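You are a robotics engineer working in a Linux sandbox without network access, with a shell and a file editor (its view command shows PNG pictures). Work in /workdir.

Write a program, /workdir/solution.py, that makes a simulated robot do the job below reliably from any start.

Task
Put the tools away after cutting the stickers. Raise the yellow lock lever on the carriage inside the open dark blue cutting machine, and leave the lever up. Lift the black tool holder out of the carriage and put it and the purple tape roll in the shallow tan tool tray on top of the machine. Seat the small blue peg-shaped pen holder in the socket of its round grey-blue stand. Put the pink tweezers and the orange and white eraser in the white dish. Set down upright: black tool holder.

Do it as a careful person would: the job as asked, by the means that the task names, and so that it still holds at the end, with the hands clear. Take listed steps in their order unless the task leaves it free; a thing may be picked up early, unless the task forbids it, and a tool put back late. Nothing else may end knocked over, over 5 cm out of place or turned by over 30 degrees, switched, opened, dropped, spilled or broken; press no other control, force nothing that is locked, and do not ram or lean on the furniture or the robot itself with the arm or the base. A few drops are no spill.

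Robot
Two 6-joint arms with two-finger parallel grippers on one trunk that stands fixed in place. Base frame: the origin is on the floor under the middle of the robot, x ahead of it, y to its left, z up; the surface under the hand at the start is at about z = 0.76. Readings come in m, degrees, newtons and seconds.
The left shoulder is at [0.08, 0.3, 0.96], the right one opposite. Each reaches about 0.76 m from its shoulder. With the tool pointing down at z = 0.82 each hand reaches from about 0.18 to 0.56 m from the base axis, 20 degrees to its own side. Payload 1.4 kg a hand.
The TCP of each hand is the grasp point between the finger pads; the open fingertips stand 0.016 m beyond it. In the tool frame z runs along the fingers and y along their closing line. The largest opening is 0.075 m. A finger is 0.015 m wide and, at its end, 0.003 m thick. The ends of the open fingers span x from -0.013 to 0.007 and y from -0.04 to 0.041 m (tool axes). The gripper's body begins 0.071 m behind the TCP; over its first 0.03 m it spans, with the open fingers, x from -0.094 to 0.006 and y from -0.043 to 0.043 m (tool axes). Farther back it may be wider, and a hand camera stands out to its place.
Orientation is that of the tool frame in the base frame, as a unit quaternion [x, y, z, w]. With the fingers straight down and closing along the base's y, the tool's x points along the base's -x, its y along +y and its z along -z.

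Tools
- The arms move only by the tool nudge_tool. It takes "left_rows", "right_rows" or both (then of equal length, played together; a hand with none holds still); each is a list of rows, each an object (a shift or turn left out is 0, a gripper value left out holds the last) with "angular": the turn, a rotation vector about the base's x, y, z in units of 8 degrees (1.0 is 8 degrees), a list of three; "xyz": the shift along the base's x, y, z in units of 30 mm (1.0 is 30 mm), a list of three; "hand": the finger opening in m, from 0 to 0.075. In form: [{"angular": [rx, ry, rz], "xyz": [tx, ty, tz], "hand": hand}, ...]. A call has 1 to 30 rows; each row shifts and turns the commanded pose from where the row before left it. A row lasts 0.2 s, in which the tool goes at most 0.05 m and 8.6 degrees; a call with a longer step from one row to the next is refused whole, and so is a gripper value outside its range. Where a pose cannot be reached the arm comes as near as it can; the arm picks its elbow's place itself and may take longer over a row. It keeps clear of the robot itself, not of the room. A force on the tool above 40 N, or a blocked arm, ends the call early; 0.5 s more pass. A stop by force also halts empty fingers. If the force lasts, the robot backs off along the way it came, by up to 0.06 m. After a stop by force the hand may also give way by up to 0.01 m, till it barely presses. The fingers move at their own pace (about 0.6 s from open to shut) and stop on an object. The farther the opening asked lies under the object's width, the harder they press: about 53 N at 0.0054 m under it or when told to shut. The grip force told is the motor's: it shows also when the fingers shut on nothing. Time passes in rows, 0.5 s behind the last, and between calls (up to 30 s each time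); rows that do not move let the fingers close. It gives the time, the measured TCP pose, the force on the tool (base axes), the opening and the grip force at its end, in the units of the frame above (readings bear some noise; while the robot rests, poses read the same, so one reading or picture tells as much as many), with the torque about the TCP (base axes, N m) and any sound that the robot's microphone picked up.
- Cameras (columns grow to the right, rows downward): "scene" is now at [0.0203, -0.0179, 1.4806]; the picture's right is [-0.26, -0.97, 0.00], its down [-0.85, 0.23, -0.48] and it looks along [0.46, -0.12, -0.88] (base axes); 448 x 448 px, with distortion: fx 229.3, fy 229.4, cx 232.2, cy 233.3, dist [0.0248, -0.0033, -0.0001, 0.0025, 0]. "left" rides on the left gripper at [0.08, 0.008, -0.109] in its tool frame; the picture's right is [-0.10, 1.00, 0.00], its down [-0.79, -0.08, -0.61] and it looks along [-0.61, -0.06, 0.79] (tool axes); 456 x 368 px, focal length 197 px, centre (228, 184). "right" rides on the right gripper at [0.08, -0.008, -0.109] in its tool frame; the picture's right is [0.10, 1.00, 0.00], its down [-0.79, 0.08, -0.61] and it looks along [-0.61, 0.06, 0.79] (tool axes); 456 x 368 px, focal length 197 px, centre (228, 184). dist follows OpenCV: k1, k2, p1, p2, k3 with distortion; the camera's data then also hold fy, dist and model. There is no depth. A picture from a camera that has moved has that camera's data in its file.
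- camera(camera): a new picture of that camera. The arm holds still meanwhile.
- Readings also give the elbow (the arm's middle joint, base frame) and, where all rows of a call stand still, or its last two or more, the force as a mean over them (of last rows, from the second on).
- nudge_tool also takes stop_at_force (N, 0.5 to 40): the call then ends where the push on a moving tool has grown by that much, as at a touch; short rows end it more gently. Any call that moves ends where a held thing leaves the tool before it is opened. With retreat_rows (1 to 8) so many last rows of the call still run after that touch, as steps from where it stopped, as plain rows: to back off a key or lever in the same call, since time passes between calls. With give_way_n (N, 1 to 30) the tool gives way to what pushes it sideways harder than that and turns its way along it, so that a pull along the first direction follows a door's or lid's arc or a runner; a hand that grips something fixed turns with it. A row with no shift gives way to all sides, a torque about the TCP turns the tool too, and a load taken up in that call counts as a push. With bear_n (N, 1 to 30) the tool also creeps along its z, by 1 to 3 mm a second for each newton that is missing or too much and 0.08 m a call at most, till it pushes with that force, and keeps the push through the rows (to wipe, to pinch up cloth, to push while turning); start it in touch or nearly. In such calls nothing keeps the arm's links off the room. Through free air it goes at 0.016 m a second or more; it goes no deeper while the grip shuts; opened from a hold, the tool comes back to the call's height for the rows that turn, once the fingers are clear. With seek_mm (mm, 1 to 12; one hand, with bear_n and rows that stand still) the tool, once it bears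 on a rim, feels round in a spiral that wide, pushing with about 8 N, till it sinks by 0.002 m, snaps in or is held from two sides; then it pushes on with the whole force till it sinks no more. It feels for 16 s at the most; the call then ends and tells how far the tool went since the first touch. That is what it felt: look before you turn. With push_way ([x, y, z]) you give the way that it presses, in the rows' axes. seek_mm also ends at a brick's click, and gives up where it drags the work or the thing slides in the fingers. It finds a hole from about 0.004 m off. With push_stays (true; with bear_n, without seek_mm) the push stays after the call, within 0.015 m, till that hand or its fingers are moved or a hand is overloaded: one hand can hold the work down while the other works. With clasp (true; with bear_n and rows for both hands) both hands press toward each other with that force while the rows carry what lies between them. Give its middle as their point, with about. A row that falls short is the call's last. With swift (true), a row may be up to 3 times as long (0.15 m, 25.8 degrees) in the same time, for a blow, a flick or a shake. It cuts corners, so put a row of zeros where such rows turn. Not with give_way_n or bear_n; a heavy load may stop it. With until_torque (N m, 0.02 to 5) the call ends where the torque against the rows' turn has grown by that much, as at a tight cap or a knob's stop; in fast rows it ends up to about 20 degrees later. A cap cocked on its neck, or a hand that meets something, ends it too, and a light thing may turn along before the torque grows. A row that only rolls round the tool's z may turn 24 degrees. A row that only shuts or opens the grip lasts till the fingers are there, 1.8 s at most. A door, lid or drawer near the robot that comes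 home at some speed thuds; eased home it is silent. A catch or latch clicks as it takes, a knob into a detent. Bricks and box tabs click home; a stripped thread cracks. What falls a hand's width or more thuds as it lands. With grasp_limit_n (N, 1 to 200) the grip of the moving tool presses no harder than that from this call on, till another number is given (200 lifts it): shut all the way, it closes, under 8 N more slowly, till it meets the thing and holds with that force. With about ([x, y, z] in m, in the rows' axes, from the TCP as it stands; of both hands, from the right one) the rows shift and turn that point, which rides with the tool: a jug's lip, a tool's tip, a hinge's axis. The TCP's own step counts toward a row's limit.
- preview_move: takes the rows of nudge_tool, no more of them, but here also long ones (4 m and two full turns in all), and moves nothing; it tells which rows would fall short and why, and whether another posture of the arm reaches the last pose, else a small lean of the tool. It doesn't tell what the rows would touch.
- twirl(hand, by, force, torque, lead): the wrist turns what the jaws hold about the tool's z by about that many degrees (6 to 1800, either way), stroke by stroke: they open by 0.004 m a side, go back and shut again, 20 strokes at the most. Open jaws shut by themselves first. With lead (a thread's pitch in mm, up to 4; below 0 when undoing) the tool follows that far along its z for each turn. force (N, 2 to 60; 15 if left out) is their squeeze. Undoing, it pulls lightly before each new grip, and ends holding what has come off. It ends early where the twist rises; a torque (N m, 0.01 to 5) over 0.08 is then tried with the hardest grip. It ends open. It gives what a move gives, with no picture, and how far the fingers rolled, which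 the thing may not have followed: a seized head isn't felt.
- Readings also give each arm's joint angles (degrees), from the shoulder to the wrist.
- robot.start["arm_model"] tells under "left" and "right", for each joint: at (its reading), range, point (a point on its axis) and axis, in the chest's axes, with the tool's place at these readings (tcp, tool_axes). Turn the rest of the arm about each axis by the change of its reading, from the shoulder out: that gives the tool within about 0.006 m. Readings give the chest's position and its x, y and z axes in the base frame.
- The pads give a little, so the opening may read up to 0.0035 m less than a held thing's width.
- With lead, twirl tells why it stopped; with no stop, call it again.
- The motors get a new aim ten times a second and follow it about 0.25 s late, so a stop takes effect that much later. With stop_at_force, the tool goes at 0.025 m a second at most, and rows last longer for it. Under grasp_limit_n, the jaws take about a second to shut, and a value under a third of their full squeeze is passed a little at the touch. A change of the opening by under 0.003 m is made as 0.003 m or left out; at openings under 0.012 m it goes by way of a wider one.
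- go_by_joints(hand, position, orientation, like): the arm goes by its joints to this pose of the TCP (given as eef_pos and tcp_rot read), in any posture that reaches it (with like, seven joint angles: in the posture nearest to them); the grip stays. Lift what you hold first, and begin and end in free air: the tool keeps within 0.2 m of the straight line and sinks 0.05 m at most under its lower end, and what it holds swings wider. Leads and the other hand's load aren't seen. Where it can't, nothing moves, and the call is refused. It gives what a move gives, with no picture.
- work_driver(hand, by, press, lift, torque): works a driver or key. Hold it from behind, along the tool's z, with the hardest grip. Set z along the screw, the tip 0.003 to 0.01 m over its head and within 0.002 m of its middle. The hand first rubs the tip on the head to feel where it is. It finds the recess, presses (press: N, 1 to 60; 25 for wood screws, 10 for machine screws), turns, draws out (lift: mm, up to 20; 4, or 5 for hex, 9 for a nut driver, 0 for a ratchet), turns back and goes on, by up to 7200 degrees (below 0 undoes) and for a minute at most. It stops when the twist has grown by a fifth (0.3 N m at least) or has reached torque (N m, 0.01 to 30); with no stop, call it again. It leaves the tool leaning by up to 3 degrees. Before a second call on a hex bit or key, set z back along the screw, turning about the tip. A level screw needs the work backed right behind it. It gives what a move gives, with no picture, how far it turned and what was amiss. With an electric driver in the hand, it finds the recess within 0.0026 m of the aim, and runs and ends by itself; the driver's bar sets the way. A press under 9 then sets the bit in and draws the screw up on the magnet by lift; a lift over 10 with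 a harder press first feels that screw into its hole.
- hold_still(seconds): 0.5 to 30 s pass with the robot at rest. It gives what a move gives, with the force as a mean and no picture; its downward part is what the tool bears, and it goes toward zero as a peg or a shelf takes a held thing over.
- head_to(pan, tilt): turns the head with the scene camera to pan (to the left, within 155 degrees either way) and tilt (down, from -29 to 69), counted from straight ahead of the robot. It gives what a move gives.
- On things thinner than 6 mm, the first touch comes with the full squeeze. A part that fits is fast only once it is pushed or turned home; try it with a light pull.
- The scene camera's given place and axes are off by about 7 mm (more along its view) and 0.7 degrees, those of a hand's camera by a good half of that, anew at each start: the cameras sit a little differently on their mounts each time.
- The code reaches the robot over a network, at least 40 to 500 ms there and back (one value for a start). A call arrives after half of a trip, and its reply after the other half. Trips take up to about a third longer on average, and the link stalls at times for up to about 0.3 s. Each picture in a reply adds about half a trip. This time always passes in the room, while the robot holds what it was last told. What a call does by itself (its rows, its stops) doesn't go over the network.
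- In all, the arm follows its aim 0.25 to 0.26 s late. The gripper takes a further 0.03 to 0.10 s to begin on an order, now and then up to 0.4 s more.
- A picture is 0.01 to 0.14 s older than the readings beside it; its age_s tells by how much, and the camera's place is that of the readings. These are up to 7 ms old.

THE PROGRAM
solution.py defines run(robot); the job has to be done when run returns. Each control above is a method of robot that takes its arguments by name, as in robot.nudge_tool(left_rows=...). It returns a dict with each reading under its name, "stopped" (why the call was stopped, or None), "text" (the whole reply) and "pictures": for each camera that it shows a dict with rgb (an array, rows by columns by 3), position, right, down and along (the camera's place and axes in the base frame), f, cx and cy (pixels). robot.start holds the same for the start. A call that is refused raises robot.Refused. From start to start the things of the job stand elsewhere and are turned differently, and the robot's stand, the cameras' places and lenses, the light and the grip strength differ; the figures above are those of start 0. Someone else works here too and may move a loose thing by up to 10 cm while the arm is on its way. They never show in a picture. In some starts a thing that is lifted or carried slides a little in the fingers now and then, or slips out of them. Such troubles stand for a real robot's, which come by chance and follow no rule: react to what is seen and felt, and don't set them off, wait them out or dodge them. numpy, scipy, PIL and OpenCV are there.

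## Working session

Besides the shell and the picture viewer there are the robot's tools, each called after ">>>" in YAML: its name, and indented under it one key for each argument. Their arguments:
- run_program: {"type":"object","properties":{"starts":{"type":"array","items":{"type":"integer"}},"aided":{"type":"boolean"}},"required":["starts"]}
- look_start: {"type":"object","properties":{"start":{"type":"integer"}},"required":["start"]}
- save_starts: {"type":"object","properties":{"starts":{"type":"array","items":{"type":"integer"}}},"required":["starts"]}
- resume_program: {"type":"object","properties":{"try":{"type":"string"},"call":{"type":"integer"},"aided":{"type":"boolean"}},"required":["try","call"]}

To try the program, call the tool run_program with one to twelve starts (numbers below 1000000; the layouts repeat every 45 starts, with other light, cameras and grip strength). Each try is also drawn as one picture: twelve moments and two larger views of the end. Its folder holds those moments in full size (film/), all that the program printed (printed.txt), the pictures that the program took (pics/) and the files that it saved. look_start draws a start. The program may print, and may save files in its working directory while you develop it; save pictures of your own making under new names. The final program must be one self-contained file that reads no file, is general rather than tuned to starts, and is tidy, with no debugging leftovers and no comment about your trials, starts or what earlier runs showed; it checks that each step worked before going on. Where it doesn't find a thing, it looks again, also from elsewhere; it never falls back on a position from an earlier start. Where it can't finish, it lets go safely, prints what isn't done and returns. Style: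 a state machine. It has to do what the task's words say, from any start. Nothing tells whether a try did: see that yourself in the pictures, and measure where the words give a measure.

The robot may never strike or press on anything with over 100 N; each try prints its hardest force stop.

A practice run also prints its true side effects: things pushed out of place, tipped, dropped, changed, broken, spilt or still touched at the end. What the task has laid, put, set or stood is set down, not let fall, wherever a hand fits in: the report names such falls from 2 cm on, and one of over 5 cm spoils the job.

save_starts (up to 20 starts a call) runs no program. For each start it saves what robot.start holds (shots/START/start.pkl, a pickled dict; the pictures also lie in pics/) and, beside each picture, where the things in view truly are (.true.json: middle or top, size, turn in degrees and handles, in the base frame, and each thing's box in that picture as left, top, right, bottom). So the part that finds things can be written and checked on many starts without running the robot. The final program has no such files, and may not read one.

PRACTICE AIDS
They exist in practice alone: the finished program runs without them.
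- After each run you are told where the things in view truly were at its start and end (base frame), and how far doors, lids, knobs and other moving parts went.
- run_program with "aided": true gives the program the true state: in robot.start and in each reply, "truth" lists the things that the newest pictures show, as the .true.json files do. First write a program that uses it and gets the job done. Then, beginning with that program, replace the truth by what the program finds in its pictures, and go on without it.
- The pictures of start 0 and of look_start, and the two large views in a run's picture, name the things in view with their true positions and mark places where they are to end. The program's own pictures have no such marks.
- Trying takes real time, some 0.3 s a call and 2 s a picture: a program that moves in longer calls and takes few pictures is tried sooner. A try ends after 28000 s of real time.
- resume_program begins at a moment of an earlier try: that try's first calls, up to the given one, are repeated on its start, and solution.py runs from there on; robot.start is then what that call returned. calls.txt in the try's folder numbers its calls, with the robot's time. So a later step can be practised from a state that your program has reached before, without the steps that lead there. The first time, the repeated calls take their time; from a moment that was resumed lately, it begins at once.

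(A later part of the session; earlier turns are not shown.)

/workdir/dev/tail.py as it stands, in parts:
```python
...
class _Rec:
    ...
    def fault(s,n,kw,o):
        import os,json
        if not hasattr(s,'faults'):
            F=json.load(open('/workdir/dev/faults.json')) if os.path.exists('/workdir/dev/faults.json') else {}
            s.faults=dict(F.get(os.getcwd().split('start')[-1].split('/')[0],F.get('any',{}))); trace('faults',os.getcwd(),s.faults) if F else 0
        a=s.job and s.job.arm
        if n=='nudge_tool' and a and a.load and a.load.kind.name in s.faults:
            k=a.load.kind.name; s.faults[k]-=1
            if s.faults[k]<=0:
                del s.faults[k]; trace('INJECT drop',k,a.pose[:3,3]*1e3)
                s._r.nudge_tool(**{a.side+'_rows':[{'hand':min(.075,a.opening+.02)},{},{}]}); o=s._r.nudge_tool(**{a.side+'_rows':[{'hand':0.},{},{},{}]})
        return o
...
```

```bash
cd /workdir && sed -i "s/if not hasattr(s,'faults'):/if 'faults' not in s.__dict__:/" dev/tail.py && cat src/p7_job.py
```

```text
# ---------------------------------------------------------------- the job

LEVER = "lever"
CHORES = {HOLDER: "the tray", TAPE: "the tray", PEN: "its stand", TWEEZERS: "the dish", ERASER: "the dish"}
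CONTAINERS = {PEN: STAND, TWEEZERS: DISH, ERASER: DISH}
MOST_TRIES = 8
MOST_SETBACKS = 45

# Where the fingertips stand while the hand's camera looks at the lever.
LEVER_VIEW = np.array([-48, 10, 868]) * MM
# The holder's way (mm) out of the sleeve, clear of the housing's lip above it.
SLEEVE_EXIT = np.array([(0, 0, 25), (-3, 0, 33), (-8, 0, 39), (-35, 0, 48)]) * MM
# The nib's way round the socket's wall, a point for each row; it draws the loose stand to its middle.
STIRRING = np.array([yawed(30 * row) @ [np.interp(row, (0, 2, 12, 27, 29), (2, 5.5, 4.8, 4.3, 0)), 0, 20.5]
                     for row in range(30)]) * MM
# Places to look at for a thing that is missing.
LOOKOUTS = [np.array([x, y, TABLE]) for x, y in product((-0.28, -0.1), (0.42, -0.42, 0.14, -0.14))]
LOOKOUTS.append(np.array([0.07, 0.1, TRAY_FLOOR]))


class Job:
    """The state machine: each state is a method that returns the next one."""

    def __init__(self, robot):
        self.robot = robot
        self.arms = [Arm(robot, "left"), Arm(robot, "right")]
        self.direction = robot.start["head pan, tilt"][0]
        self.located = False
        self.carriage, self.lever = 0.0, 0
        self.things, self.last_places = {HOLDER: self.holder_in_sleeve()}, {}
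        self.done, self.tries, self.failures = set(), Counter(), defaultdict(list)
        self.chore = self.arm = self.plan = self.release = None

    def run(self):
        state, setbacks = self.prepare, 0
        while state:
            trace("==", state.__name__, getattr(self.chore, "name", self.chore))  # dev
            try:
                state = state()
            except (Setback, self.robot.Refused) as trouble:
                print("Setback:", trouble)
                trace("SETBACK", trouble)  # dev
                self.tries[self.chore] += 1
                setbacks += 1
                state = self.recover if setbacks < MOST_SETBACKS else self.give_up
        self.report()

    def report(self):
        if LEVER not in self.done:
            print("Not done: raising the lock lever.")
        for kind, place in CHORES.items():
            if kind not in self.done:
                print(f"Not done: putting the {kind.name} in {place}.")

    # states

    def prepare(self):
        """Calibrates the hands' cameras against the wall."""
        for arm in self.arms:
            arm.glide(moved(arm.pose, 0.1 * UP), speed=0.15)
            for heading, lean in ((0, 60), (30 * arm.sign, 70), (-20 * arm.sign, 75)):
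                arm.swing(arm.solve(frame(aim(heading, lean), [0.45, 0.33 * arm.sign, 1.1]))[0])
                if arm.calibrate_camera():
                    break
            self.park(arm)
        return self.survey

    def survey(self):
        """Looks over the table with the head, with both arms out of the way."""
        for arm in self.arms:
            self.park(arm)
        chores = [kind for kind in CHORES if kind not in self.done]
        unseen = [kind for kind in (DISH, STAND, TAPE, ERASER, TWEEZERS, PEN)
                  if kind in chores or kind in map(CONTAINERS.get, chores)]
        for pan, tilt in ((0, 54), (-20, 48), (20, 60), (-45, 50), (45, 50)):
            if self.located and not unseen:
                break
            self.robot.head_to(pan=self.direction + pan, tilt=tilt)
            shot = self.robot.camera(camera="scene")["pictures"]["scene"]
            picture = Picture(shot, colour_cast(shot["rgb"]))
            if self.place_head_camera(picture):
                unseen = [kind for kind in unseen if not self.notice(kind, picture) and kind not in self.things]
        return self.choose if self.located else None

    def choose(self):
        """Takes up the first step that is still open."""
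        for self.chore in (LEVER, *CHORES):
            locked = self.chore is HOLDER and LEVER not in self.done
            if self.chore not in self.done and self.tries[self.chore] < MOST_TRIES and not locked:
                return self.unlock if self.chore is LEVER else self.approach
        return None

    def unlock(self):
        """Swings the lock lever round with the tips of the shut fingers, until it clicks into its open stop."""
        tries, before = self.tries[LEVER], min(self.lever, 45)
        stroke = lever_stroke(before - 22, LEVER_OPEN + 3 + 2 * min(tries, 3))
        rolls = (0,) if before < 30 else (0, -25, 25, -45, 45)
        arm, rotation = plan_poke(self.arms, stroke[[0, 6]], rolls, self.obstacles())
        trace("poke", arm.side, describe(frame(rotation)))  # dev

        def tip_at(points):
            return frame(rotation, points + [0, self.carriage, 0] - rotation @ [0, 0, 0.016])

        self.use(arm, SLEEVE)
        self.travel(tip_at(LEVER_VIEW + [-0.025, 0, 0.03]))
        arm.look()
        arm.fingers(0, 20)
        arm.glide(tip_at(LEVER_VIEW))
        if abs(min(self.measure_lever(), 45) - before) > 10:
            raise Setback("the lock lever stands otherwise than thought")
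        for point in (stroke[0] + [-0.01, 0.001, 0.0005], stroke[0]):
            arm.glide(tip_at(point), speed=0.025)
            self.find_carriage()
            arm.settle(tip_at(point))
        clicks = arm.clicks
        with suppress(Setback):
            for way in (stroke[1:6], *stroke[6:, None]):
                if arm.clicks == clicks:
                    arm.glide(*tip_at(way), speed=0.015, learn=False)
        arm.glide(moved(arm.pose, [-0.028, 0, 0.004]), tip_at(LEVER_VIEW), speed=0.04)
        if self.measure_lever() < 45 or arm.clicks == clicks and tries < 3:
            raise Setback("the lock lever is not yet at its stop")
        self.done.add(LEVER)
        return self.choose

    def hunt(self):
        """Looks for a missing thing with the hands' cameras, first where it last was."""
        kind = CONTAINERS[self.chore] if self.chore in self.things else self.chore
        places = LOOKOUTS
        if kind in self.last_places:
            last = self.last_places[kind]
            places = [last] + sorted(LOOKOUTS, key=lambda place: apart(place, last))
        for place in places:
            self.use(self.nearest_arm(place))
            for picture in self.views(place, 1):
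                if kind in CHORES and self.is_placed(kind, picture):
                    self.done.add(kind)
                    return self.survey
                if self.notice(kind, picture):
                    return self.approach
        if kind is HOLDER:
            self.things[HOLDER] = self.holder_in_sleeve()
        self.tries[self.chore] += 2
        raise Setback(f"the {kind.name} can't be found")

    def approach(self):
        """Brings the open hand over the thing, following it if it has been moved."""
        kind = self.chore
        if kind not in self.things or CONTAINERS.get(kind, kind) not in self.things:
            return self.hunt
        planned = self.things[kind]
        self.plan = self.direct_plan()
        if not planned.in_sleeve:
            self.use(self.plan.arm if self.plan else self.nearest_arm(planned.middle))
            self.find(kind, self.views(planned.middle, 2))
        for _ in range(4):
            if self.plan is None or self.has_moved(planned, 0.015):
                planned = self.things[kind]
                self.plan = self.direct_plan() or self.plan_by_stages()
            trace("plan", self.plan.arm.side, describe(self.grasp_pose()))  # dev
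            self.use(self.plan.arm, planned.middle)
            if planned.in_sleeve:
                return self.extract
            self.travel(raised(self.arm, self.grasp_pose(), 0.06))
            self.arm.fingers(self.plan.load.grip.opening)
            self.find(kind, [self.arm.look()])
            if not self.has_moved(planned, 0.015):
                return self.grasp
        raise Setback(f"the {kind.name} does not keep still")

    def extract(self):
        """Takes the holder by its head and draws it out of the sleeve."""
        arm, before = self.arm, np.array([-0.02, 0, 0.006])
        self.travel(moved(self.grasp_pose(), [-0.045, 0, 0.02]))
        arm.fingers(self.plan.load.grip.opening)
        self.find_carriage()
        arm.glide(moved(self.grasp_pose(), before), speed=0.03)
        self.find_carriage()
        arm.settle(moved(self.grasp_pose(), before))
        arm.glide(moved(self.grasp_pose(), 2 * MM * UP), speed=0.02)
        arm.look()
        arm.settle(self.grasp_pose(), 0.8 * MM)
        self.close_on_thing()
        start = arm.pose
        arm.glide(moved(start, SLEEVE_EXIT[0]), speed=0.015, learn=False)
        trace("  lifted", fmt(start, arm.pose))  # dev
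        if arm.pose[2, 3] - start[2, 3] < 0.008:
            arm.glide(start, speed=0.02, learn=False)
            self.let_go()
            self.done.discard(LEVER)
            raise Setback("the holder does not come out")
        arm.glide(*moved(start, SLEEVE_EXIT[1:]), speed=0.02, learn=False)
        return self.carry

    def grasp(self):
        """Sinks round the thing after a last look, shuts the fingers and lifts it."""
        arm, kind, planned = self.arm, self.chore, self.things[self.chore]
        arm.glide(raised(arm, self.grasp_pose(), 0.022), speed=0.05)
        self.notice(kind, arm.look())
        if self.has_moved(planned, 0.01):
            raise Setback(f"the {kind.name} has been moved")
        arm.settle(raised(arm, self.grasp_pose(), 0.022), 1.5 * MM)
        if kind in (HOLDER, PEN):
            arm.glide(self.grasp_pose(), speed=0.025)
            arm.settle(self.grasp_pose())
        else:
            arm.glide(moved(self.grasp_pose(), 6 * MM * UP), speed=0.025)
            arm.settle(moved(self.grasp_pose(), 6 * MM * UP), 1.5 * MM)
            arm.touch_down(self.grasp_pose(), 0.011)
            arm.relax()
        self.close_on_thing()
        arm.glide(raised(arm, arm.pose, 0.045), speed=0.04, learn=False)
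        return self.carry

    def carry(self):
        """Brings the thing over its place, following the stand or the dish if that has been moved."""
        kind, container = self.chore, CONTAINERS.get(self.chore)
        for _ in range(4):
            if container and container not in self.things or not self.hover(goals(kind, self.things)):
                return self.put_aside
            if not container:
                self.arm.look()
                return self.set_down
            planned = self.things[container]
            self.find(container, self.glances(planned.middle))
            if not self.has_moved(planned, 0.015):
                self.release = moved(self.release, self.things[container].middle - planned.middle)
                self.travel(raised(self.arm, self.release, 0.045))
                return self.seat if container is STAND else self.set_down
        raise Setback(f"the {container.name} does not keep still")

    def seat(self):
        """Centres the stand with the pen holder's nib, and sinks the barrel into the socket."""
        arm, planned = self.arm, self.things[STAND]
        arm.glide(moved(self.release, 0.032 * UP), speed=0.04)
        self.notice(STAND, arm.look())
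        if self.has_moved(planned, 0.008):
            raise Setback("the stand has been moved")
        aim_at = moved(self.release, self.things[STAND].middle - planned.middle)
        inward = unit((arm.shoulder - aim_at[:3, 3]) * [1, 1, 0]) * MM
        for length, angle in ((0, 0), (5, 0), (5, 180), (5, 90), (5, -90), (9, 0), (9, 180)):
            self.release = moved(aim_at, length * yawed(angle) @ inward)
            arm.settle(moved(self.release, 0.032 * UP))
            if arm.sink(moved(self.release, 0.019 * UP), 4 * MM):
                break
        else:
            raise Setback("the nib misses the socket")
        for bias in (0.6, 1.4, 0, 2, 1):
            arm.glide(moved(self.release, STIRRING[-1]), speed=0.02, learn=False)
            arm.follow(arm.reach(moved(self.release, STIRRING)), learn=False)
            arm.settle(moved(self.release, 0.0195 * UP + bias * inward), 0.6 * MM)
            if arm.sink(moved(self.release, 0.009 * UP + bias * inward), 4.5 * MM):
                self.lay_down(0.002)
                return self.check
        raise Setback("the pen holder does not enter the socket")

    def set_down(self):
        self.descend()
        return self.check

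    def put_aside(self):
        """Puts the thing on a free place, to take it anew or with the other hand."""
        self.tries[self.chore] += 1
        if not self.hover(self.spare_places()):
            raise Setback(f"there is no free place for the {self.chore.name}")
        self.arm.look()
        self.descend()
        return self.survey

    def check(self):
        """Looks whether the thing is where it belongs, and whether its neighbour still is."""
        kind = self.chore
        doubtful = [other for other in self.done & set(CHORES) if CHORES[other] == CHORES[kind]] + [kind]
        self.done.add(kind)
        for picture in self.views(self.things[kind].middle, 3):
            doubtful = [other for other in doubtful if not self.is_placed(other, picture)]
            trace("doubtful", [other.name for other in doubtful])  # dev
            if not doubtful:
                break
            for other in doubtful:
                seen = CONTAINERS.get(other) is DISH and self.likeliest(other, self.beside_dish(picture))
                if seen and (seen.exact or seen.score > 0.65):
                    self.things[other] = seen
                    self.done.discard(other)
        for other in doubtful:
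            if CONTAINERS.get(other) is not DISH:
                self.done.discard(other)
                self.lose(other)
        if not self.done.issuperset(doubtful):
            raise Setback(f"not all is in {CHORES[kind]}")
        return self.survey

    def recover(self):
        """Gets the hand back into free air, and goes on with what it holds or looks anew."""
        arm, kind = self.arm, self.chore
        if arm is None:
            return self.survey
        if arm.holds():
            if self.room() < 0.02:
                arm.glide(raised(arm, arm.pose, 0.025), speed=0.03, learn=False)
            return self.carry if self.tries[kind] % 3 and self.tries[kind] < MOST_TRIES else self.put_aside
        if arm.load:
            place, arm.load = (arm.pose @ arm.load.pose)[:3, 3], None
            if not (kind is HOLDER and apart(place, self.holder_in_sleeve().middle) < 0.005):
                self.lose(kind, place * [1, 1, 0] + TABLE * UP)
        if self.room() < 0.03:
            arm.glide(withdrawn(arm.pose, 0.035), speed=0.03, learn=False)
        return self.survey

    def give_up(self):
        """Sets what is still held down on whatever lies below it."""
        with suppress(Setback, self.robot.Refused):
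            if self.arm and self.arm.holds():
                self.arm.touch_down(self.arm.pose, 0.3)
                self.let_go()
            for arm in self.arms:
                self.park(arm)

    # seeing

    def place_head_camera(self, picture):
        """Gives the head camera's picture its pose in the machine's frame; tells if that worked."""
        if not self.located:
            base = find_machine(picture)
            if base is None:
                return False
            for arm in self.arms:
                arm.base = base
            x, y, _ = apply(inverse(base), [-0.15, 0, 0])
            self.direction, self.located = np.arctan2(y, x) / DEG, True
        match = search(MACHINE, picture, self.arms[0].base @ picture.pose, doubt_of(0.7, 8), SLEEVE)
        picture.pose = match.camera
        return match.score > 0.5

    def views(self, point, count):
        """Up to so many pictures of the point and the machine from well above, each from another side."""
        arm = self.arm
        poses, costs = viewpoints(arm, point, self.obstacles())
        for _ in range(count + 3):
            if not count or costs.min() == np.inf:
                return
            best = poses[costs.argmin()]
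            self.travel(best)
            if not arm.load and arm.opening < 0.04:
                arm.fingers(0.075)
            picture = arm.look()
            costs += 5 * alike(poses, best)
            if arm.oriented:
                count -= 1
                yield picture

    def glances(self, point):
        """Pictures of a point under the hand, stepping aside in case the load hides it."""
        arm, hovering = self.arm, self.arm.pose
        yield arm.look()
        self.travel(moved(hovering, 0.05 * unit(np.cross(hovering[:3, 1], UP)) + 0.02 * UP))
        yield arm.look()
        yield from self.views(point, 2)

    def notice(self, kind, picture):
        """Brings the thing's place up to date by the picture; tells if that shows the thing."""
        if CONTAINERS.get(kind) is DISH:
            picture = self.beside_dish(picture)
        known = self.things.get(kind)
        followed = known and known.refined(picture)
        seen = followed
        if not (followed and known.exact and followed.score > 0.85):
            seen = self.likeliest(kind, picture) or followed
            if followed and known.exact and (not seen.exact or seen.score < followed.score):
                seen = followed
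        if seen is None:
            return False
        if known and known.exact and not seen.exact and seen.pose[:3, 0] @ known.pose[:3, 0] < -0.9:
            seen = Sighting(kind, seen.pose @ frame(yawed(180)), seen.floor, seen.score)
        if not (known and known.exact) or seen.exact or seen.differs(known, 0.015):
            self.things[kind] = seen
        trace_thing(self, seen)  # dev
        return True

    def beside_dish(self, picture):
        return picture.without([apply(self.things[DISH].pose, DISH.points)]) if DISH in self.things else picture

    def likeliest(self, kind, picture):
        """The best sighting of the thing by its colour, given where it and the other things were; or None."""
        known = self.things.get(kind)
        expected = known.middle if known else self.last_places.get(kind)
        others = [thing for thing in self.things.values()
                  if kind not in (thing.kind, CONTAINERS.get(thing.kind))]

        def merit(sighting):
            if any(apart(sighting.middle, other.middle) < 0.02 and other.score > sighting.score for other in others):
                return 0
            if expected is None:
                return sighting.score - 0.3 * (sighting.middle[0] > -0.03 or sighting.floor != TABLE)
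            return sighting.score - 2 * max(apart(sighting.middle, expected) - 0.12, 0)

        best = max(sightings(kind, picture), key=merit, default=None)
        if not (best and merit(best) > (0.5 if known else kind.least)): trace("  not seen", kind.name, best and "%.2f %s" % (best.score, best.middle * 1e3))  # dev
        return best if best and merit(best) > (0.5 if known else kind.least) else None

    def find(self, kind, pictures):
        """Goes through the pictures until one shows the thing; if none does, the thing is missing."""
        if not any(self.notice(kind, picture) for picture in pictures):
            self.lose(kind)
            raise Setback(f"the {kind.name} is not where it was")

    def lose(self, kind, place=None):
        known = self.things.pop(kind)
        self.last_places[kind] = known.middle if place is None else place

    def has_moved(self, earlier, tolerance):
        return self.things[earlier.kind].differs(earlier, tolerance)

    def holder_in_sleeve(self):
        return Sighting(HOLDER, frame(origin=SLEEVE + [0, self.carriage, 0]), SLEEVE[2], 1)

    def find_carriage(self):
        """A close picture of the carriage, from which its place along the rail is measured."""
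        picture = self.arm.look()
        camera = moved(picture.pose, [0, -self.carriage, 0])
        match = search(CARRIAGE, picture, camera, doubt_of(0, (0, 5, 1)), SLEEVE)
        if match.score > 0.45:
            self.carriage -= match.twist[4]
        trace("  carriage %.2f %d %.1f" % (match.score, match.count, self.carriage * 1e3))  # dev
        if HOLDER in self.things and self.things[HOLDER].in_sleeve:
            self.things[HOLDER] = self.holder_in_sleeve()
        return picture

    def measure_lever(self):
        angle = lever_angle(self.find_carriage(), self.carriage)
        trace("lever angle", angle)  # dev
        if angle is None:
            raise Setback("the lock lever can't be seen")
        self.lever = angle
        return angle

    def is_placed(self, kind, picture):
        """Whether the picture shows the thing where it belongs."""
        if kind is HOLDER:
            place = self.things[kind].middle if kind in self.things else self.last_places[kind]
            return in_tray(place) and stands_in_tray(picture, place)
        if kind is TAPE:
            return any(in_tray(seen.middle) and seen.score > 0.5 for seen in sightings(kind, picture, level(TRAY_FLOOR)))
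        container = CONTAINERS[kind]
        if container not in self.things:
            return False
        self.notice(container, picture)
        if container is DISH:
            return seen_in_dish(kind, picture, self.things[DISH])
        return any(apart(seen.middle, self.things[STAND].middle) < 0.007 and seen.upright
                   for seen in sightings(kind, picture, level(TABLE + 4 * MM)))

    # planning

    def obstacles(self, at_goal=False):
        """All that the hand must keep clear of, apart from the thing that it is to handle."""
        left_out = [self.chore] + [TWEEZERS] * (at_goal and self.chore is ERASER and TWEEZERS in self.done)
        return (FURNITURE + [block(*extent, self.arms[0].base) for extent in ROBOT_STAND]
                + [row for kind, thing in self.things.items() if kind not in left_out for row in prisms(thing)])

    def nearest_arm(self, place):
        return min(self.arms, key=lambda arm: apart(arm.shoulder, place))

    def spare_places(self):
        goal = self.things.get(CONTAINERS.get(self.chore))
        return spare_places(self.chore, self.things, self.nearest_arm(goal.middle if goal else LOOKOUTS[-1]))

    def direct_plan(self):
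        return plan_grasp(self.arms, self.things[self.chore], goals(self.chore, self.things),
                          self.obstacles(), self.obstacles(True), self.failures[self.chore])

    def plan_by_stages(self):
        plan = plan_grasp(self.arms, self.things[self.chore], self.spare_places(),
                          self.obstacles(), self.obstacles(), self.failures[self.chore])
        if plan is None:
            raise Setback(f"there is no way to take the {self.chore.name}")
        return plan

    def grasp_pose(self):
        return self.things[self.chore].pose @ self.plan.tool

    def surroundings(self, arm):
        """The spheres that cover the hand and its load, and all that they can run into."""
        spheres, obstacles = hand_spheres(arm, arm.opening), self.obstacles()
        if arm.load:
            return np.r_[spheres, arm.load.spheres()], obstacles
        return spheres, obstacles + (prisms(self.things[self.chore]) if self.chore in self.things else [])

    def room(self):
        return gaps(self.arm.pose, *self.surroundings(self.arm)).min()

    # moving

    def use(self, arm, place=None):
        """Changes over to this arm; given a place, makes sure that it has its bearings near there."""
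        if self.arm and self.arm is not arm:
            self.park(self.arm)
        self.arm = arm
        if place is not None and not arm.oriented and not list(self.views(place, 1)):
            raise Setback(f"the {arm.side} hand's camera doesn't find the machine")

    def travel(self, pose):
        arm = self.arm
        if np.linalg.norm(twist_between(arm.pose, pose)) < 0.02:
            return
        arm.swing(*plan_route(arm, arm.reach(pose, arm.facing(pose)), *self.surroundings(arm)))
        trace("  travelled", describe(pose), pose[:3, 3] * 1e3, fmt(pose, arm.pose))  # dev

    def park(self, arm):
        """Takes the arm aside, out of the head camera's view of the work."""
        heading = arm.sign * (65 + max(0, arm.sign * self.direction))
        place = apply(arm.chest, arm.hubs[0]) * [1, 1, 0] + yawed(heading) @ [0.29, 0, 1.0]
        pose = frame(aim(heading, 10), place)
        angles = arm.solve(pose, arm.facing(arm.base @ pose), arm.as_read)[0]
        if abs(angles - arm.angles).max() > 15 * DEG:
            arm.swing(*(plan_route(arm, angles, *self.surroundings(arm)) if self.located else [angles]))

    def hover(self, targets):
        """Takes the load over the best of the targets; tells if there is one within reach."""
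        self.check_grip()
        self.release = plan_release(self.arm, self.arm.load, targets, self.obstacles(True))[1]
        if self.release is not None:
            self.travel(raised(self.arm, self.release, 0.045))
            self.check_grip()
        return self.release is not None

    def close_on_thing(self):
        arm, load = self.arm, self.plan.load
        trace("  closing", fmt(self.grasp_pose(), arm.pose))  # dev
        arm.fingers(0, load.grip.force)
        trace("  closed %.1f" % (arm.opening * 1e3), fmt(self.grasp_pose(), arm.pose))  # dev
        if not load.grip.fits(arm.opening):
            self.failures[self.chore].append(arm.pose)
            arm.fingers(load.grip.opening)
            if self.things[self.chore].in_sleeve:
                self.lose(HOLDER)
            raise Setback(f"the fingers did not get the {self.chore.name}")
        arm.load = load

    def check_grip(self):
        if not self.arm.holds():
            raise Setback(f"the {self.chore.name} is no longer in the fingers")

    def descend(self):
        """Sinks from hovering and sets the load down."""
        arm, near = self.arm, moved(self.release, 0.008 * UP)
        arm.glide(near, speed=0.04)
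        if self.chore in (HOLDER, PEN):
            arm.look()
        arm.settle(near, 1.2 * MM)
        self.lay_down(0.008)

    def lay_down(self, beyond):
        """Sinks until the load is borne, and lets go of it."""
        arm = self.arm
        self.check_grip()
        arm.touch_down(self.release, beyond)
        pose = self.release @ arm.load.pose
        self.things[self.chore] = Sighting(self.chore, pose, apply(pose, self.chore.points)[:, 2].min(), 0.5, True)
        self.let_go()

    def let_go(self):
        """Opens the fingers without a jerk and draws them away."""
        arm, grip = self.arm, self.arm.load.grip
        arm.relax()
        arm.load = None
        arm.fingers(min(grip.width + (0.022 if self.chore in (HOLDER, PEN) else 0.008), 0.075))
        arm.glide(withdrawn(arm.pose, 0.02), speed=0.03, learn=False)
        arm.glide(withdrawn(arm.pose, 0.03), speed=0.06)


def run(robot):
    Job(robot).run()
```

```bash
cd /workdir && cat src/p4_arm.py src/p6_planning.py | head -c 29000
```

```text
# ---------------------------------------------------------------- the arms

class Setback(Exception):
    """A step did not go as planned."""


class Arm:
    """One arm, steered by where its hand truly is in the machine's frame.

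    The joint readings are off by some degrees. A Kalman filter learns those errors
    from the hand camera's views of the machine: six joint offsets, a twist of the
    hand, a shift of the shoulder, and six joint plays that fade as the arm moves on.
    """

    JOINTS = [0, 1, 3, 4, 5, 6]
    FRICTION = np.array([0.22, 0.9, 0.6, 0.5, 0.3, 0.35]) * DEG
    LASTING = np.r_[np.array([0.8, 0.4, 0.4, 2.2, 1.6, 2.6, 0.25, 0.25, 0.25]) * DEG,
                    np.array([0.7, 0.7, 0.7, 12, 12, 3]) * MM]
    PLAY = np.array([0.16, 0.1, 0.15, 0.15, 0.2, 0.15]) * DEG
    STRAIGHTEST_ELBOW = 21 * DEG

    def __init__(self, robot, side):
        self.robot, self.side = robot, side
        self.sign = 1 if side == "left" else -1
        model = robot.start["arm_model"][side]
        self.chest = frame(np.array(robot.start["chest axes"]).T, robot.start["chest position"])
        self.zero = np.radians(model["at"])[self.JOINTS]
        self.limits = np.radians(model["range"])[self.JOINTS].T
        self.limits[0, 2] = max(self.limits[0, 2], self.STRAIGHTEST_ELBOW)
        self.axes = unit(model["axis"])[self.JOINTS]
        self.hubs = np.array(model["point"])[self.JOINTS]
        self.tool = frame(Rotation.from_matrix(np.array(model["tool_axes"]).T).as_matrix(), model["tcp"])
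        self.base = np.eye(4)
        self.errors = np.zeros(21)
        self.doubt = np.diag(np.r_[self.LASTING, self.PLAY] ** 2)
        self.lag = np.array([-self.FRICTION, self.FRICTION])
        self.take_readings(robot.start)
        self.command = self.seen_at = self.angles
        self.mount = inverse(self.read_pose) @ Picture(robot.start["pictures"][side], 1).pose
        self.cast = np.ones(3)
        self.load = None
        self.oriented, self.clicks = False, 0

    # kinematics

    def chain(self, angles, base):
        """The tool's pose by the readings, its twist for each joint, and the joints' places."""
        pose, axes, hubs = frame(origin=np.zeros(angles.shape[:-1] + (3,))) @ base @ self.chest, [], []
        rotations = turn(self.axes * (angles - self.zero)[..., None])
        links = frame(rotations, self.hubs - times(rotations, self.hubs))
        for joint in range(6):
            axes.append(times(pose[..., :3, :3], self.axes[joint]))
            hubs.append(apply(pose, self.hubs[joint]))
            pose = pose @ links[..., joint, :, :]
        pose, axes, hubs = pose @ self.tool, np.stack(axes, -2), np.stack(hubs, -2)
        swing = np.cross(axes, pose[..., None, :3, 3] - hubs)
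        return pose, np.swapaxes(np.concatenate([axes, swing], -1), -1, -2), hubs

    def as_read(self, angles):
        return self.chain(angles, np.eye(4))[:2]

    def as_true(self, angles):
        """The tool's estimated true pose, its twist for each joint, and for each error."""
        pose, jacobian, hubs = self.chain(angles, self.base)
        effect = np.zeros(angles.shape[:-1] + (6, 21))
        effect[..., :6] = jacobian
        effect[..., :3, 6:9] = effect[..., 3:, 9:12] = pose[..., :3, :3]
        effect[..., 3:, 12:15] = np.eye(3)
        effect[..., 15:] = jacobian * self.fading(angles)[..., None, None]
        overhang = apply(pose, [-0.03, 0, -0.125])[..., None, :] - hubs[..., 3:5, :]
        sag = 0.12 * np.einsum("...ij,...ji->...j", jacobian[..., :3, 3:5], np.cross(UP, overhang))
        return twisted(pose, effect @ self.errors + times(jacobian[..., 3:5], sag)), jacobian, effect

    def fading(self, angles):
        return np.exp(-np.linalg.norm(angles - self.seen_at, axis=-1) / (25 * DEG))

    def solve(self, poses, start=None, model=None, margin=2 * DEG, lever=0.2):
        """Joint angles for poses, and whether they reach them. The lever weighs turns against shifts."""
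        angles = np.broadcast_to(self.angles if start is None else start, poses.shape[:-2] + (6,))
        low, high = self.limits + [[margin], [-margin]]
        weight = np.array([lever, lever, lever, 1, 1, 1])
        for _ in range(25):
            pose, jacobian = (model or self.as_true)(angles)[:2]
            miss, jacobian = twist_between(pose, poses) * weight, jacobian * weight[:, None]
            if abs(miss).max() < 1e-5:
                break
            pull = times(np.swapaxes(jacobian, -1, -2), miss)
            free = np.where(pull > 0, angles < high, angles > low)
            jacobian = jacobian * free[..., None, :]
            normal = np.swapaxes(jacobian, -1, -2) @ jacobian
            damping = 2e-5 + 0.2 * np.linalg.norm(miss, axis=-1)[..., None, None] ** 2
            step = np.linalg.solve(normal + damping * np.eye(6), (pull * free)[..., None])[..., 0]
            angles = np.clip(angles + step / np.maximum(1, abs(step).max(-1, keepdims=True) / 0.4), low, high)
        return angles, np.linalg.norm(miss, axis=-1) < 0.5 * MM

    def reach(self, poses, start=None):
        """Joint angles for poses; where one is just out of reach, the tool's lean gives way."""
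        angles, reached = self.solve(poses, start)
        if not reached.all():
            angles = self.solve(poses, angles, lever=0.03)[0]
            miss = twist_between(self.as_true(angles)[0], poses)
            trace("  stretch", abs(miss.reshape(-1, 6)).max(0) * ([1 / DEG] * 3 + [1e3] * 3))  # dev
            if abs(miss[..., :3]).max() > 12 * DEG or abs(miss[..., 3:]).max() > 4 * MM:
                raise Setback(f"the {self.side} arm can't reach there")
        return angles

    def facing(self, poses):
        """An easy posture turned toward each pose, to start solving from."""
        x, y, _ = np.moveaxis(apply(inverse(self.base @ self.chest) @ poses, WRIST) - self.hubs[0], -1, 0)
        return self.zero + np.multiply.outer(np.arctan2(y, x) * self.axes[0, 2] - self.zero[0], np.eye(6)[0])

    def strain(self, angles):
        """A cost that grows near the joints' limits and near a stretched or singular posture."""
        margins = np.minimum(angles - self.limits[0], self.limits[1] - angles)
        jacobian = self.as_read(angles)[1] * np.array([0.2, 0.2, 0.2, 1, 1, 1])[:, None]
        weakest = np.linalg.svd(jacobian, compute_uv=False)[..., -1]
        return 5 * np.exp(-margins / (6 * DEG)).sum(-1) + (0.04 / (weakest + 1e-3)) ** 2

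    @property
    def shoulder(self):
        return apply(self.base @ self.chest, self.hubs[0] + (self.hubs[1] - self.hubs[0]) * UP)

    @property
    def pose(self):
        return self.as_true(self.angles)[0]

    def take_readings(self, reply):
        side = self.side
        rotation = Rotation.from_quat(reply[side + "_tcp_rot"]).as_matrix()
        self.read_pose = frame(rotation, reply[side + "_eef_pos"])
        read = np.radians(reply[side + "_joint angles"])[self.JOINTS]
        self.angles = self.solve(self.read_pose, read, self.as_read, -20 * DEG)[0]
        self.opening = reply[side + "_gripper_width"]

    # seeing

    def picture(self):
        picture = Picture(self.robot.camera(camera=self.side)["pictures"][self.side], self.cast)
        picture.blind = picture.covered(hand_parts(self.opening), self.mount, 3)
        return picture

    def calibrate_camera(self):
        """Finds the camera's place on the hand from the open fingers against a light background."""
        shot = self.robot.camera(camera=self.side)["pictures"][self.side]
        self.cast = colour_cast(shot["rgb"])
        match = search(finger_edges(self.opening), Picture(shot, self.cast), self.mount,
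                       doubt_of(0.3, 4), self.mount[:3, 3])
        if match.score > 0.8:
            self.mount = match.camera
        return match.score > 0.8

    def take_bearings(self, picture):
        """Corrects the hand's pose by the machine's edges in the picture; tells if they were found."""
        keep = np.r_[np.ones(15), np.full(6, self.fading(self.angles))]
        self.errors, self.seen_at = self.errors * keep, self.angles
        self.doubt = self.doubt * np.outer(keep, keep) + np.diag(
            np.r_[0.03 * self.LASTING, self.PLAY * np.sqrt(1.1 - keep[15:] ** 2)] ** 2)
        pose, _, effect = self.as_true(self.angles)
        doubt = effect @ self.doubt @ effect.T
        match = Match(MACHINE, picture, pose @ self.mount, doubt, pose[:3, 3])
        if match.score < 0.8 or np.trace(doubt[:3, :3]) > DEG ** 2:
            match = search(MACHINE, picture, pose @ self.mount, doubt * 1.5, pose[:3, 3])
        self.last_match = match  # dev
        if match.score < 0.6 or match.count * match.score ** 2 < 25:
            return False
        gain = self.doubt @ effect.T @ np.linalg.inv(doubt)
        left = np.linalg.inv(np.linalg.inv(doubt) + match.information)
        self.errors = self.errors + gain @ match.twist
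        self.doubt = self.doubt - gain @ (doubt - left) @ gain.T
        return True

    def look(self):
        """A picture with the camera's true pose in the machine's frame."""
        picture = self.picture()
        if self.load:
            picture.blind |= picture.covered(self.load.kind.parts, inverse(self.load.pose) @ self.mount, 4)
        before = self.pose  # dev
        picture.sure = self.take_bearings(picture)
        trace("  look", self.side, picture.sure, "%.2f" % self.last_match.score, self.last_match.count, fmt(before, self.pose))  # dev
        self.oriented |= picture.sure
        picture.pose = self.pose @ self.mount
        note_look(self, picture)  # dev
        return picture

    # moving

    def nudge(self, rows, **options):
        reply = self.robot.nudge_tool(**{self.side + "_rows": rows}, **options)
        self.take_readings(reply)
        self.clicks += "click" in (reply.get("heard") or "")
        note_move(self)  # dev
        if reply["stopped"]:
            self.command = self.angles
            raise Setback(f"the {self.side} arm was stopped: {reply['stopped']}")
        return reply

    def follow(self, path, learn=True):
        """Goes through joint angles, one a row, leading each joint by what its friction takes."""
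        joints = np.arange(6)
        lead, anchor, commands = self.command - self.angles, self.angles, [self.command]
        for angles in path:
            moving, way = abs(angles - anchor) > 0.08 * DEG, (angles > anchor).astype(int)
            lead = np.where(moving, self.lag[way, joints], np.clip(lead, *(0.8 * self.lag)))
            anchor = np.where(moving, angles, anchor)
            commands.append(anchor + lead)
        poses, rows = self.as_read(np.array(commands))[0], []
        for step in twist_between(poses[:-1], poses[1:]):
            parts = 1 + int(max(np.linalg.norm(step[:3]) / (8.3 * DEG), np.linalg.norm(step[3:]) / 0.048))
            rows += [{"angular": (step[:3] / parts / (8 * DEG)).tolist(),
                      "xyz": (step[3:] / parts / 0.03).tolist()}] * parts
        start = self.angles
        for first in range(0, len(rows), 30):
            self.nudge(rows[first:first + 30])
        self.command = commands[-1]
        if learn:
            way = (lead > self.lag.mean(0)).astype(int)
            behind = self.command - self.angles - self.lag[way, joints]
            sliding = (abs(self.angles - start) > 0.15 * DEG) & (abs(lead - self.lag[way, joints]) < 1e-9)
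            if abs(self.command - self.angles - lead).max() > 4.5 * DEG:
                trace("  resync", np.degrees(self.command - self.angles - lead))  # dev
                self.command = self.angles + lead
            else:
                self.lag[way, joints] += 0.5 * sliding * np.clip(behind, -self.FRICTION / 2, self.FRICTION / 2)

    def glide(self, *poses, speed=0.08, learn=True):
        """Goes along straight lines through poses, easing in and out."""
        corners = np.array([self.pose, *poses])
        steps = twist_between(corners[:-1], corners[1:])
        lengths = np.maximum(np.linalg.norm(steps[:, 3:], axis=1), 0.2 * np.linalg.norm(steps[:, :3], axis=1))
        run = np.r_[0, np.cumsum(lengths + 1e-9)]
        place = np.interp(eased(run[-1] / speed) * run[-1], run, np.arange(len(run)))
        leg = np.minimum(place.astype(int), len(steps) - 1)
        self.follow(self.reach(twisted(corners[leg], steps[leg] * (place - leg)[:, None])), learn)

    def settle(self, pose, tolerance=1 * MM):
        """Corrects the last millimetres in free air."""
        for _ in range(3):
            if np.linalg.norm(pose[:3, 3] - self.pose[:3, 3]) > tolerance:
                self.glide(pose, speed=0.02)

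    def sink(self, pose, tolerance):
        """Goes down slowly to the pose; tells if nothing kept the hand above it."""
        self.glide(pose, speed=0.012, learn=False)
        trace("  sink", fmt(pose, self.pose))  # dev
        return self.pose[2, 3] - pose[2, 3] < tolerance

    def touch_down(self, pose, beyond):
        """Sinks to the pose, and at most that much farther, until something bears the hand."""
        for depth in np.arange(2 * MM, beyond + MM, 3 * MM):
            if not self.sink(moved(pose, -depth * UP), 3.5 * MM):
                break

    def swing(self, *postures):
        """Goes through joint angles at an even pace."""
        corners = np.array([self.angles, *postures])
        pace = np.array([3.0, 3.0, 2.5, 1.6, 1.6, 1.6])
        run = np.r_[0, np.cumsum((abs(np.diff(corners, axis=0)) * pace).max(1) + 1e-9)]
        times_of = eased(run[-1] * 1.2) * run[-1]
        self.follow(np.array([np.interp(times_of, run, column) for column in corners.T]).T)

    def relax(self):
        """Takes all lead out of the command, so that the hand stays put when contact changes."""
        step = twist_between(*self.as_read(np.array([self.command, self.angles]))[0])
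        self.command = self.angles
        self.nudge([{"angular": (step[:3] / (16 * DEG)).tolist(), "xyz": (step[3:] / 0.06).tolist()}] * 2)

    def holds(self):
        return self.load is not None and self.load.grip.fits(self.opening)

    def fingers(self, opening, force=200):
        self.nudge([{"hand": float(opening)}, {}], grasp_limit_n=force)


def eased(seconds):
    """The share of a move that is done after each row."""
    count = int(np.ceil(seconds * 1.3 / 0.2)) + 1
    speed = np.minimum(1, np.minimum(np.arange(count) + 1, (count - np.arange(count)) * 0.6) / max(1, count / 4))
    return np.cumsum(speed) / speed.sum()


# ---------------------------------------------------------------- obstacles
# An obstacle is an upright prism: x, y, heading, half length, half width, ring, radius, top.
# It fills all within its radius of a rectangle or, if it is hollow, of a ring round that.

def block(xs, ys, top, place=np.eye(4)):
    middle = apply(place, [np.mean(xs) * MM, np.mean(ys) * MM, 0])
    return (*middle[:2], heading_of(place), (np.ptp(xs) / 2 - 4) * MM, (np.ptp(ys) / 2 - 4) * MM,
            0, 4 * MM, top * MM)


FURNITURE = [
    block((-390, 2000), (-2000, 2000), 760),                                      # table
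    block((-203, -50), (-229, 229), 795.5), block((-60, 140), (-230, 230), 792),  # cover, bed
    block((15, 140), (-230, 230), 886), block((15, 39), (-230, 230), 894),        # tray, its rim
    block((109, 140), (-230, 230), 894), block((15, 140), (206, 267), 895),
    block((15, 140), (-267, -6), 895), block((22, 125), (-225, -28), 927),        # control panel
    block((-70, 0), (230, 267), 845), block((-45, 140), (230, 267), 895),         # side panels
    block((-70, 0), (-267, -230), 845), block((-45, 140), (-267, -230), 895),
    (*SLEEVE[:2], 0, 0, 0, 0, 13 * MM, 0.8335),
]
ROBOT_STAND = [((-70, 165), (-405, 405), 900), ((0, 130), (240, 360), 1010), ((0, 130), (-360, -240), 1010)]
DISH_SHAPE = np.array([(0, 5), (22, 5), (33, 8), (47, 20), (56, 39), (60, 41)]) * MM


def prisms(sighting):
    """A thing as obstacles."""
    if sighting.kind is DISH:
        return [(*sighting.middle[:2], 0, 0, 0, ring * MM, radius * MM, sighting.pose[2, 3] + top * MM)
                for ring, radius, top in ((0, 40, 6), (48, 8, 15), (53, 5, 27), (57.5, 3, 41))]
    level, rows = frame(yawed(heading_of(sighting.pose))), []
    for part in sighting.kind.parts:
        points = apply(inverse(level) @ sighting.pose, part)
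        middle, half = (points.min(0) + points.max(0)) / 2, np.ptp(points, axis=0) / 2
        radius = half[:2].min()
        rows.append((*apply(level, middle)[:2], heading_of(level), *(half[:2] - radius), 0, radius,
                     middle[2] + half[2]))
    return rows


def gaps(poses, spheres, obstacles):
    """For each pose, the distance of each of the spheres that ride on it to the nearest obstacle."""
    x, y, heading, half_length, half_width, ring, radius, top = np.transpose(obstacles)
    points = apply(poses[..., None, :, :], spheres[:, :3])[..., None]
    x, y, above = points[..., 0, :] - x, points[..., 1, :] - y, points[..., 2, :] - top
    cos, sin = np.cos(heading * DEG), np.sin(heading * DEG)
    beside = abs(np.hypot(np.maximum(abs(x * cos + y * sin) - half_length, 0),
                          np.maximum(abs(y * cos - x * sin) - half_width, 0)) - ring) - radius
    distance = np.hypot(np.maximum(beside, 0), np.maximum(above, 0)) + np.minimum(np.maximum(beside, above), 0)
    return distance.min(-1) - spheres[:, 3]


def hand_spheres(arm, opening):
    """Spheres (x, y, z, radius in the tool frame) that cover the hand, its camera and the wrist."""
    fingers = (((-5, 5), 1.5, 14, 2), ((-14, 4), 2, 4, 3), ((-21, 4), 3, -6, 3), ((-35, 2), 7, -25, 6),
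               ((-48, 0), 11, -45, 9), ((-62, -30, -2), 13, -63, 11))
    rows = [(x, side * (opening / MM / 2 + y), z, radius)
            for xs, y, z, radius in fingers for x in xs for side in (-1, 1)]
    rows += [(x, y, -85, 15) for x in (-80, -44, -8) for y in (-32, 0, 32)]
    rows += [(-44, 0, -120, 33), (-44, 0, -165, 33), (-44, 0, -215, 45), (15, 0, -120, 10), (48, 0, -120, 10),
             (82, 8 * arm.sign, -112, 18)]
    return np.array(rows) * MM


# ---------------------------------------------------------------- planning

class Grip:
    """A way to hold a thing, with lengths in mm and angles in degrees.

    The fingers go round it at the opening and shut on its width, with their tips that far above
    its foot and the pad's point over one of the spots along its x. They come from one of the
    sides; a skew from that side is one that a round thing doesn't mind or a light one turns by.
    """

    def __init__(self, width, opening, tips, force, pad=(-1, 0, 9), spots=(0,), sides=(0,),
                 skews=range(0, 360, 10), rolls=(0,), leans=range(-40, 69, 3), cost=0):
        self.width, self.opening, self.force = width * MM, opening * MM, force
        spot, side, skew, lean, roll = np.array(list(product(spots, sides, skews, leans, rolls))).T
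        rotation = turn(np.outer(roll, [DEG, 0, 0])) @ aim(0, lean)
        origin = -rotation @ pad * MM
        corners = cuboid((-7, 7), (-width / 2 - 2, width / 2 + 2), [16])
        origin[:, 2] = tips * MM - (rotation[:, 2] @ corners.T).min(1)
        place = np.outer(spot, [MM, 0, 0])
        self.tools = frame(yawed(side + skew), place) @ frame(rotation, origin)
        self.holds = inverse(frame(yawed(side), place) @ frame(rotation, origin))
        self.costs = cost + (roll / 10) ** 2 + ((spot - spots[0]) / 20) ** 2

    def fits(self, opening):
        """Whether shut fingers with this opening have the thing between them."""
        return 0.4 * self.width < opening < self.width + 4 * MM


ROLLS = (-24, -12, 0, 12, 24)
PEG_GRIPS = [Grip(17.4, opening, 36, 200, leans=range(-40, 78, 3), cost=cost) for opening, cost in ((40, 0), (29, 2))]
SLEEVE_GRIPS = [Grip(17.4, 30, tips, 200, (-1, 0, 10), leans=range(50, 69, 2), cost=cost)
                for tips, cost in ((34.5, 0), (37, 1.5))]
GRIPS = {
    HOLDER: PEG_GRIPS,
    PEN: PEG_GRIPS,
    TAPE: [Grip(45.5, 66, 1.5, 20), Grip(45.5, 58, 1.5, 20, cost=3)],
    TWEEZERS: [Grip(10.5, 27, 0.5, 200, (3, 0, 13), (5, 25, -15, -30), (0, 180), (0,), ROLLS),
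               Grip(10.5, 36, 0.5, 200, (3, 0, 13), (5,), (0, 180), (-35, -20, 20, 35), ROLLS, cost=5)],
    ERASER: [Grip(22.5, 42, 1.5, 20, (-1, 0, 9), (-4, -16, 14), (0, 180), (0,), ROLLS),
             Grip(61, 75, 1.5, 20, (-1, 0, 9), (1,), (90, 270), (0,), (0,), cost=3),
             Grip(22.5, 50, 1.5, 20, (-1, 0, 9), (-4,), (0, 180), (-25, 25), ROLLS, cost=5)],
}


class Load:
    """A thing in the hand: its grip, and its pose in the tool frame."""

    def __init__(self, kind, grip, pose):
        self.kind, self.grip, self.pose = kind, grip, pose

    def spheres(self):
        points = apply(self.pose, self.kind.points[::1 + len(self.kind.points) // 40])
        return np.c_[points, np.full(len(points), 2 * MM)]


def spread(centres, tilts=((0, 0),), shifts=((0, 0),)):
    """Poses round the centres at every heading, tilted about and shifted (mm) along their x and y."""
    rows = np.array([(*centre, *shift, 0, *tilt, 0, heading) for centre, shift, tilt, heading
                     in product(centres, shifts, tilts, range(0, 360, 10))])
    poses = frame(yawed(rows[:, 9]), rows[:, :3]) @ frame(turn(rows[:, 6:9] * DEG), rows[:, 3:6] * MM)
    return poses, np.linalg.norm(rows[:, 6:9], axis=1)


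def lowered(poses, points, surface):
    """The poses moved down or up until one of the points touches the surface, a function of places."""
    points = apply(poses[:, None], points)
    return moved(poses, np.outer((surface(points) - points[..., 2]).max(1), UP))


def dish_goals(kind, things):
    dish = things[DISH]

    def bowl(points):
        return dish.pose[2, 3] + np.interp(apart(points, dish.middle), *DISH_SHAPE.T, right=0)

    if kind is TWEEZERS:
        poses = spread([dish.middle], product([0], (-34, -24, -17, -10, 10, 17, 24, 34)),
                       product((-22, 22), (-11, 11)))[0]
    else:
        tilts = [*product((-22, -11, 11, 22), [0]), *product([0], (-44, -33, -22, -11, 0, 11, 22, 33, 44))]
        poses = spread([dish.middle], tilts, [*product([0], (-26, -15, 0, 15, 26)), (-15, 0), (15, 0)])[0]
    poses = lowered(poses, np.linspace(kind.points, kind.points * [0, 1, 1], 12).reshape(-1, 3), bowl)
    falls = np.repeat([0, 7 * MM, 14 * MM], len(poses))
    poses = moved(np.tile(poses, (3, 1, 1)), np.outer(falls, UP))
    costs = (poses[:, 2, 3] - poses[:, 2, 3].min() + falls) / 0.006
    if kind is ERASER and TWEEZERS in things:
        ends = apply((inverse(things[TWEEZERS].pose) @ poses)[:, None], [(-0.03, 0, 0), (0.03, 0, 0)])[..., 1]
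        costs += np.maximum(0.025 - abs(ends).min(1) * (ends.prod(1) > 0), 0) / 0.006
    return poses, costs


def goals(kind, things):
    """The poses in which a thing may be let go where it belongs, and a cost for each."""
    if kind is PEN:
        poses, tilts = spread([things[STAND].pose[:3, 3] + 4 * MM * UP])
        return poses, tilts
    if kind is HOLDER:
        spots = [(x, y, TRAY_FLOOR) for x in (0.07, 0.06, 0.053) for y in (0.03, 0.17)]
        poses, tilts = spread(spots, ((0, 0), (0, -2)))
        return poses, ((0.07 - poses[:, 0, 3]) / 0.01) ** 2 + 2 * tilts
    if kind is TAPE:
        ys = np.array([0.045, 0.07, 0.1, 0.13, 0.155])
        ys = ys[abs(ys - things[HOLDER].middle[1]) > 0.07] if HOLDER in things else ys
        poses, tilts = spread([(x, y, TRAY_FLOOR) for x in (0.073, 0.066) for y in ys], product([0], range(-40, 1, 8)))
        nearest = apply(poses[:, None], kind.points)[..., 0].min(1)
        costs = (tilts / 12) ** 2 + (np.maximum(0.05 - nearest, 0) / 0.003) ** 2 + ((poses[:, 1, 3] - 0.1) / 0.06) ** 2
        return lowered(poses, kind.points, lambda points: TRAY_FLOOR), costs
    return dish_goals(kind, things)


def spare_places(kind, things, arm):
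    """Free places to put a thing down on the way, from which this arm can take it on."""
    spots = [(-0.29, y, TABLE) for y in np.arange(-0.24, 0.25, 0.06)]
    spots += [(-0.14, y, COVER_TOP) for y in np.arange(-0.15, 0.16, 0.06) if kind is not PEN]
    others = np.reshape([thing.middle for thing in things.values() if thing.kind is not kind], (-1, 3))
    poses = spread([spot for spot in spots if (apart(others, spot) > 0.1).all()])[0]
    away = (poses[:, :3, 3] - arm.shoulder) * [1, 1, 0]
    askew = np.cross(unit(away), poses[:, :3, 0])[:, 2] * (kind in (TWEEZERS, ERASER))
    under_camera = apart(others, (poses[:, :3, 3] - 0.12 * unit(away))[:, None])
    return poses, (((np.linalg.norm(away, axis=1) - 0.45) / 0.08) ** 2 + 3 * askew ** 2
                   + 8 * np.exp(-(under_camera / 0.07) ** 2).sum(1))


def raised(arm, poses, height):
    """The poses lifted, and drawn in a little toward the shoulder so as to stay within reach."""
    inward = unit((arm.shoulder - poses[..., :3, 3]) * [1, 1, 0])
    return moved(poses, height * (UP + 0.2 * inward))


def withdrawn(pose, length):
    """The pose moved up and back along the fingers."""
    return moved(pose, length * unit(UP - pose[:3, 2]))


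def rate(arm, poses, opening, obstacles):
    """What speaks against each tool pose: obstacles, a strained arm, a poor view. Inf rules it out."""
    costs = np.full(len(poses), np.inf)
    within = np.linalg.norm(apply(poses, WRIST) - arm.shoulder, axis=1) < 0.625
    spheres = hand_spheres(arm, opening)
    scale = np.clip(spheres[:, 3], 2 * MM, 6 * MM)
    near = np.nonzero(within & (poses[:, 2, 2] < 0))[0]
    room = gaps(poses[near], spheres, obstacles) / scale
    near, room = near[room.min(1) > -0.3], room[room.min(1) > -0.3]
    if len(near):
        poses, hovering = poses[near], raised(arm, poses[near], 0.04)
        angles, reached = arm.solve(poses, arm.facing(poses))
        above, reached_above = arm.solve(hovering, angles)
        marks = apply(inverse(hovering @ arm.mount)[:, None], np.r_[MACHINE.start, MACHINE.end])
        in_view = (abs(marks[..., :2]) < 0.95 * marks[..., 2:]).all(-1).sum(1)
        lean = np.arccos(np.minimum(-poses[:, 2, 2], 1)) / DEG
        cost = (np.exp(-room) @ scale / (2 * MM) + np.maximum(arm.strain(angles), arm.strain(above))
                + 2 * np.exp(-in_view / 8) + ((lean - 25) / 30) ** 2)
        costs[near] = np.where(reached & reached_above, cost, np.inf)
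    return costs


def viewpoints(arm, point, obstacles):
    """Tool poses from which the hand's camera sees the point from well above, and a cost for each."""
    heading, lean, back = np.array(list(product(range(0, 360, 15), range(10, 71, 12), (0.06, 0.12, 0.19, 0.27)))).T
    height = max(point[2] + 0.12, 0.93 if arm.oriented else 1.0)
    poses = frame(aim(heading, lean), [*point[:2], height] - yawed(heading)[:, :, 0] * back[:, None])
    down = unit(apply(inverse(poses @ arm.mount), point))[:, 1]
    room = gaps(poses, hand_spheres(arm, 0.075), obstacles).min(1)
    return poses, (rate(arm, poses, 0.075, obstacles) + 10 * back + (np.maximum(down - 0.1, -0.1) / 0.4) ** 2
                   + 10 * (abs(down) > 0.55) + 20 * np.maximum(1 - room / 0.03, 0))


def alike(poses, pose):
    """Which of the poses are turned nearly like this one."""
    return np.linalg.norm(twist_between(poses, pose)[:, :3], axis=1) < 25 * DEG


def plan_poke(arms, way, rolls, obstacles):
    """The arm and the tool's axes that suit best for moving the shut fingertips along a way."""
    heading, lean, roll = np.array(list(product(range(-45, -14, 5), range(49, 77, 3), rolls))).T
    rotations = aim(heading, lean) @ yawed(roll)
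    starts, ends = (frame(rotations, point - rotations @ [0, 0, 0.016]) for point in (way[0], way[-1]))
    awkward = (abs(heading + 20) + abs(lean - 55) + abs(roll) / 2) / 10
    costs = [rate(arm, starts, 0, obstacles) + rate(arm, ends, 0, FURNITURE[:3]) + awkward for arm in arms]
    if np.min(costs) == np.inf:
        raise Setback("neither arm reaches the lock lever")
    side, number = np.unravel_index(np.argmin(costs), np.shape(costs))
    return arms[side], rotations[number]


def plan_release(arm, load, targets, obstacles):
    """The cost and the tool pose of the best way to set the load down at one of the targets."""
    order = np.argsort(targets[1])
    least, best = np.inf, None
    for batch in np.array_split(order, 1 + len(order) // 500):
        if targets[1][batch[0]] + 1 < least:
            poses = targets[0][batch] @ inverse(load.pose)
            costs = targets[1][batch] + rate(arm, poses, load.grip.width + 8 * MM, obstacles)
            if costs.min() < least:
                least, best = costs.min(), poses[costs.argmin()]
    return least, best


class Plan:
    """Which arm takes a thing, with which tool pose in the thing's frame, and the load that it then has."""

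    def __init__(self, arm, tool, load):
        self.arm, self.tool, self.load = arm, tool, load


def plan_grasp(arms, sighting, targets, obstacles, target_obstacles, failures):
    """The best plan for taking a thing so that it can be set down at one of the targets, or
```

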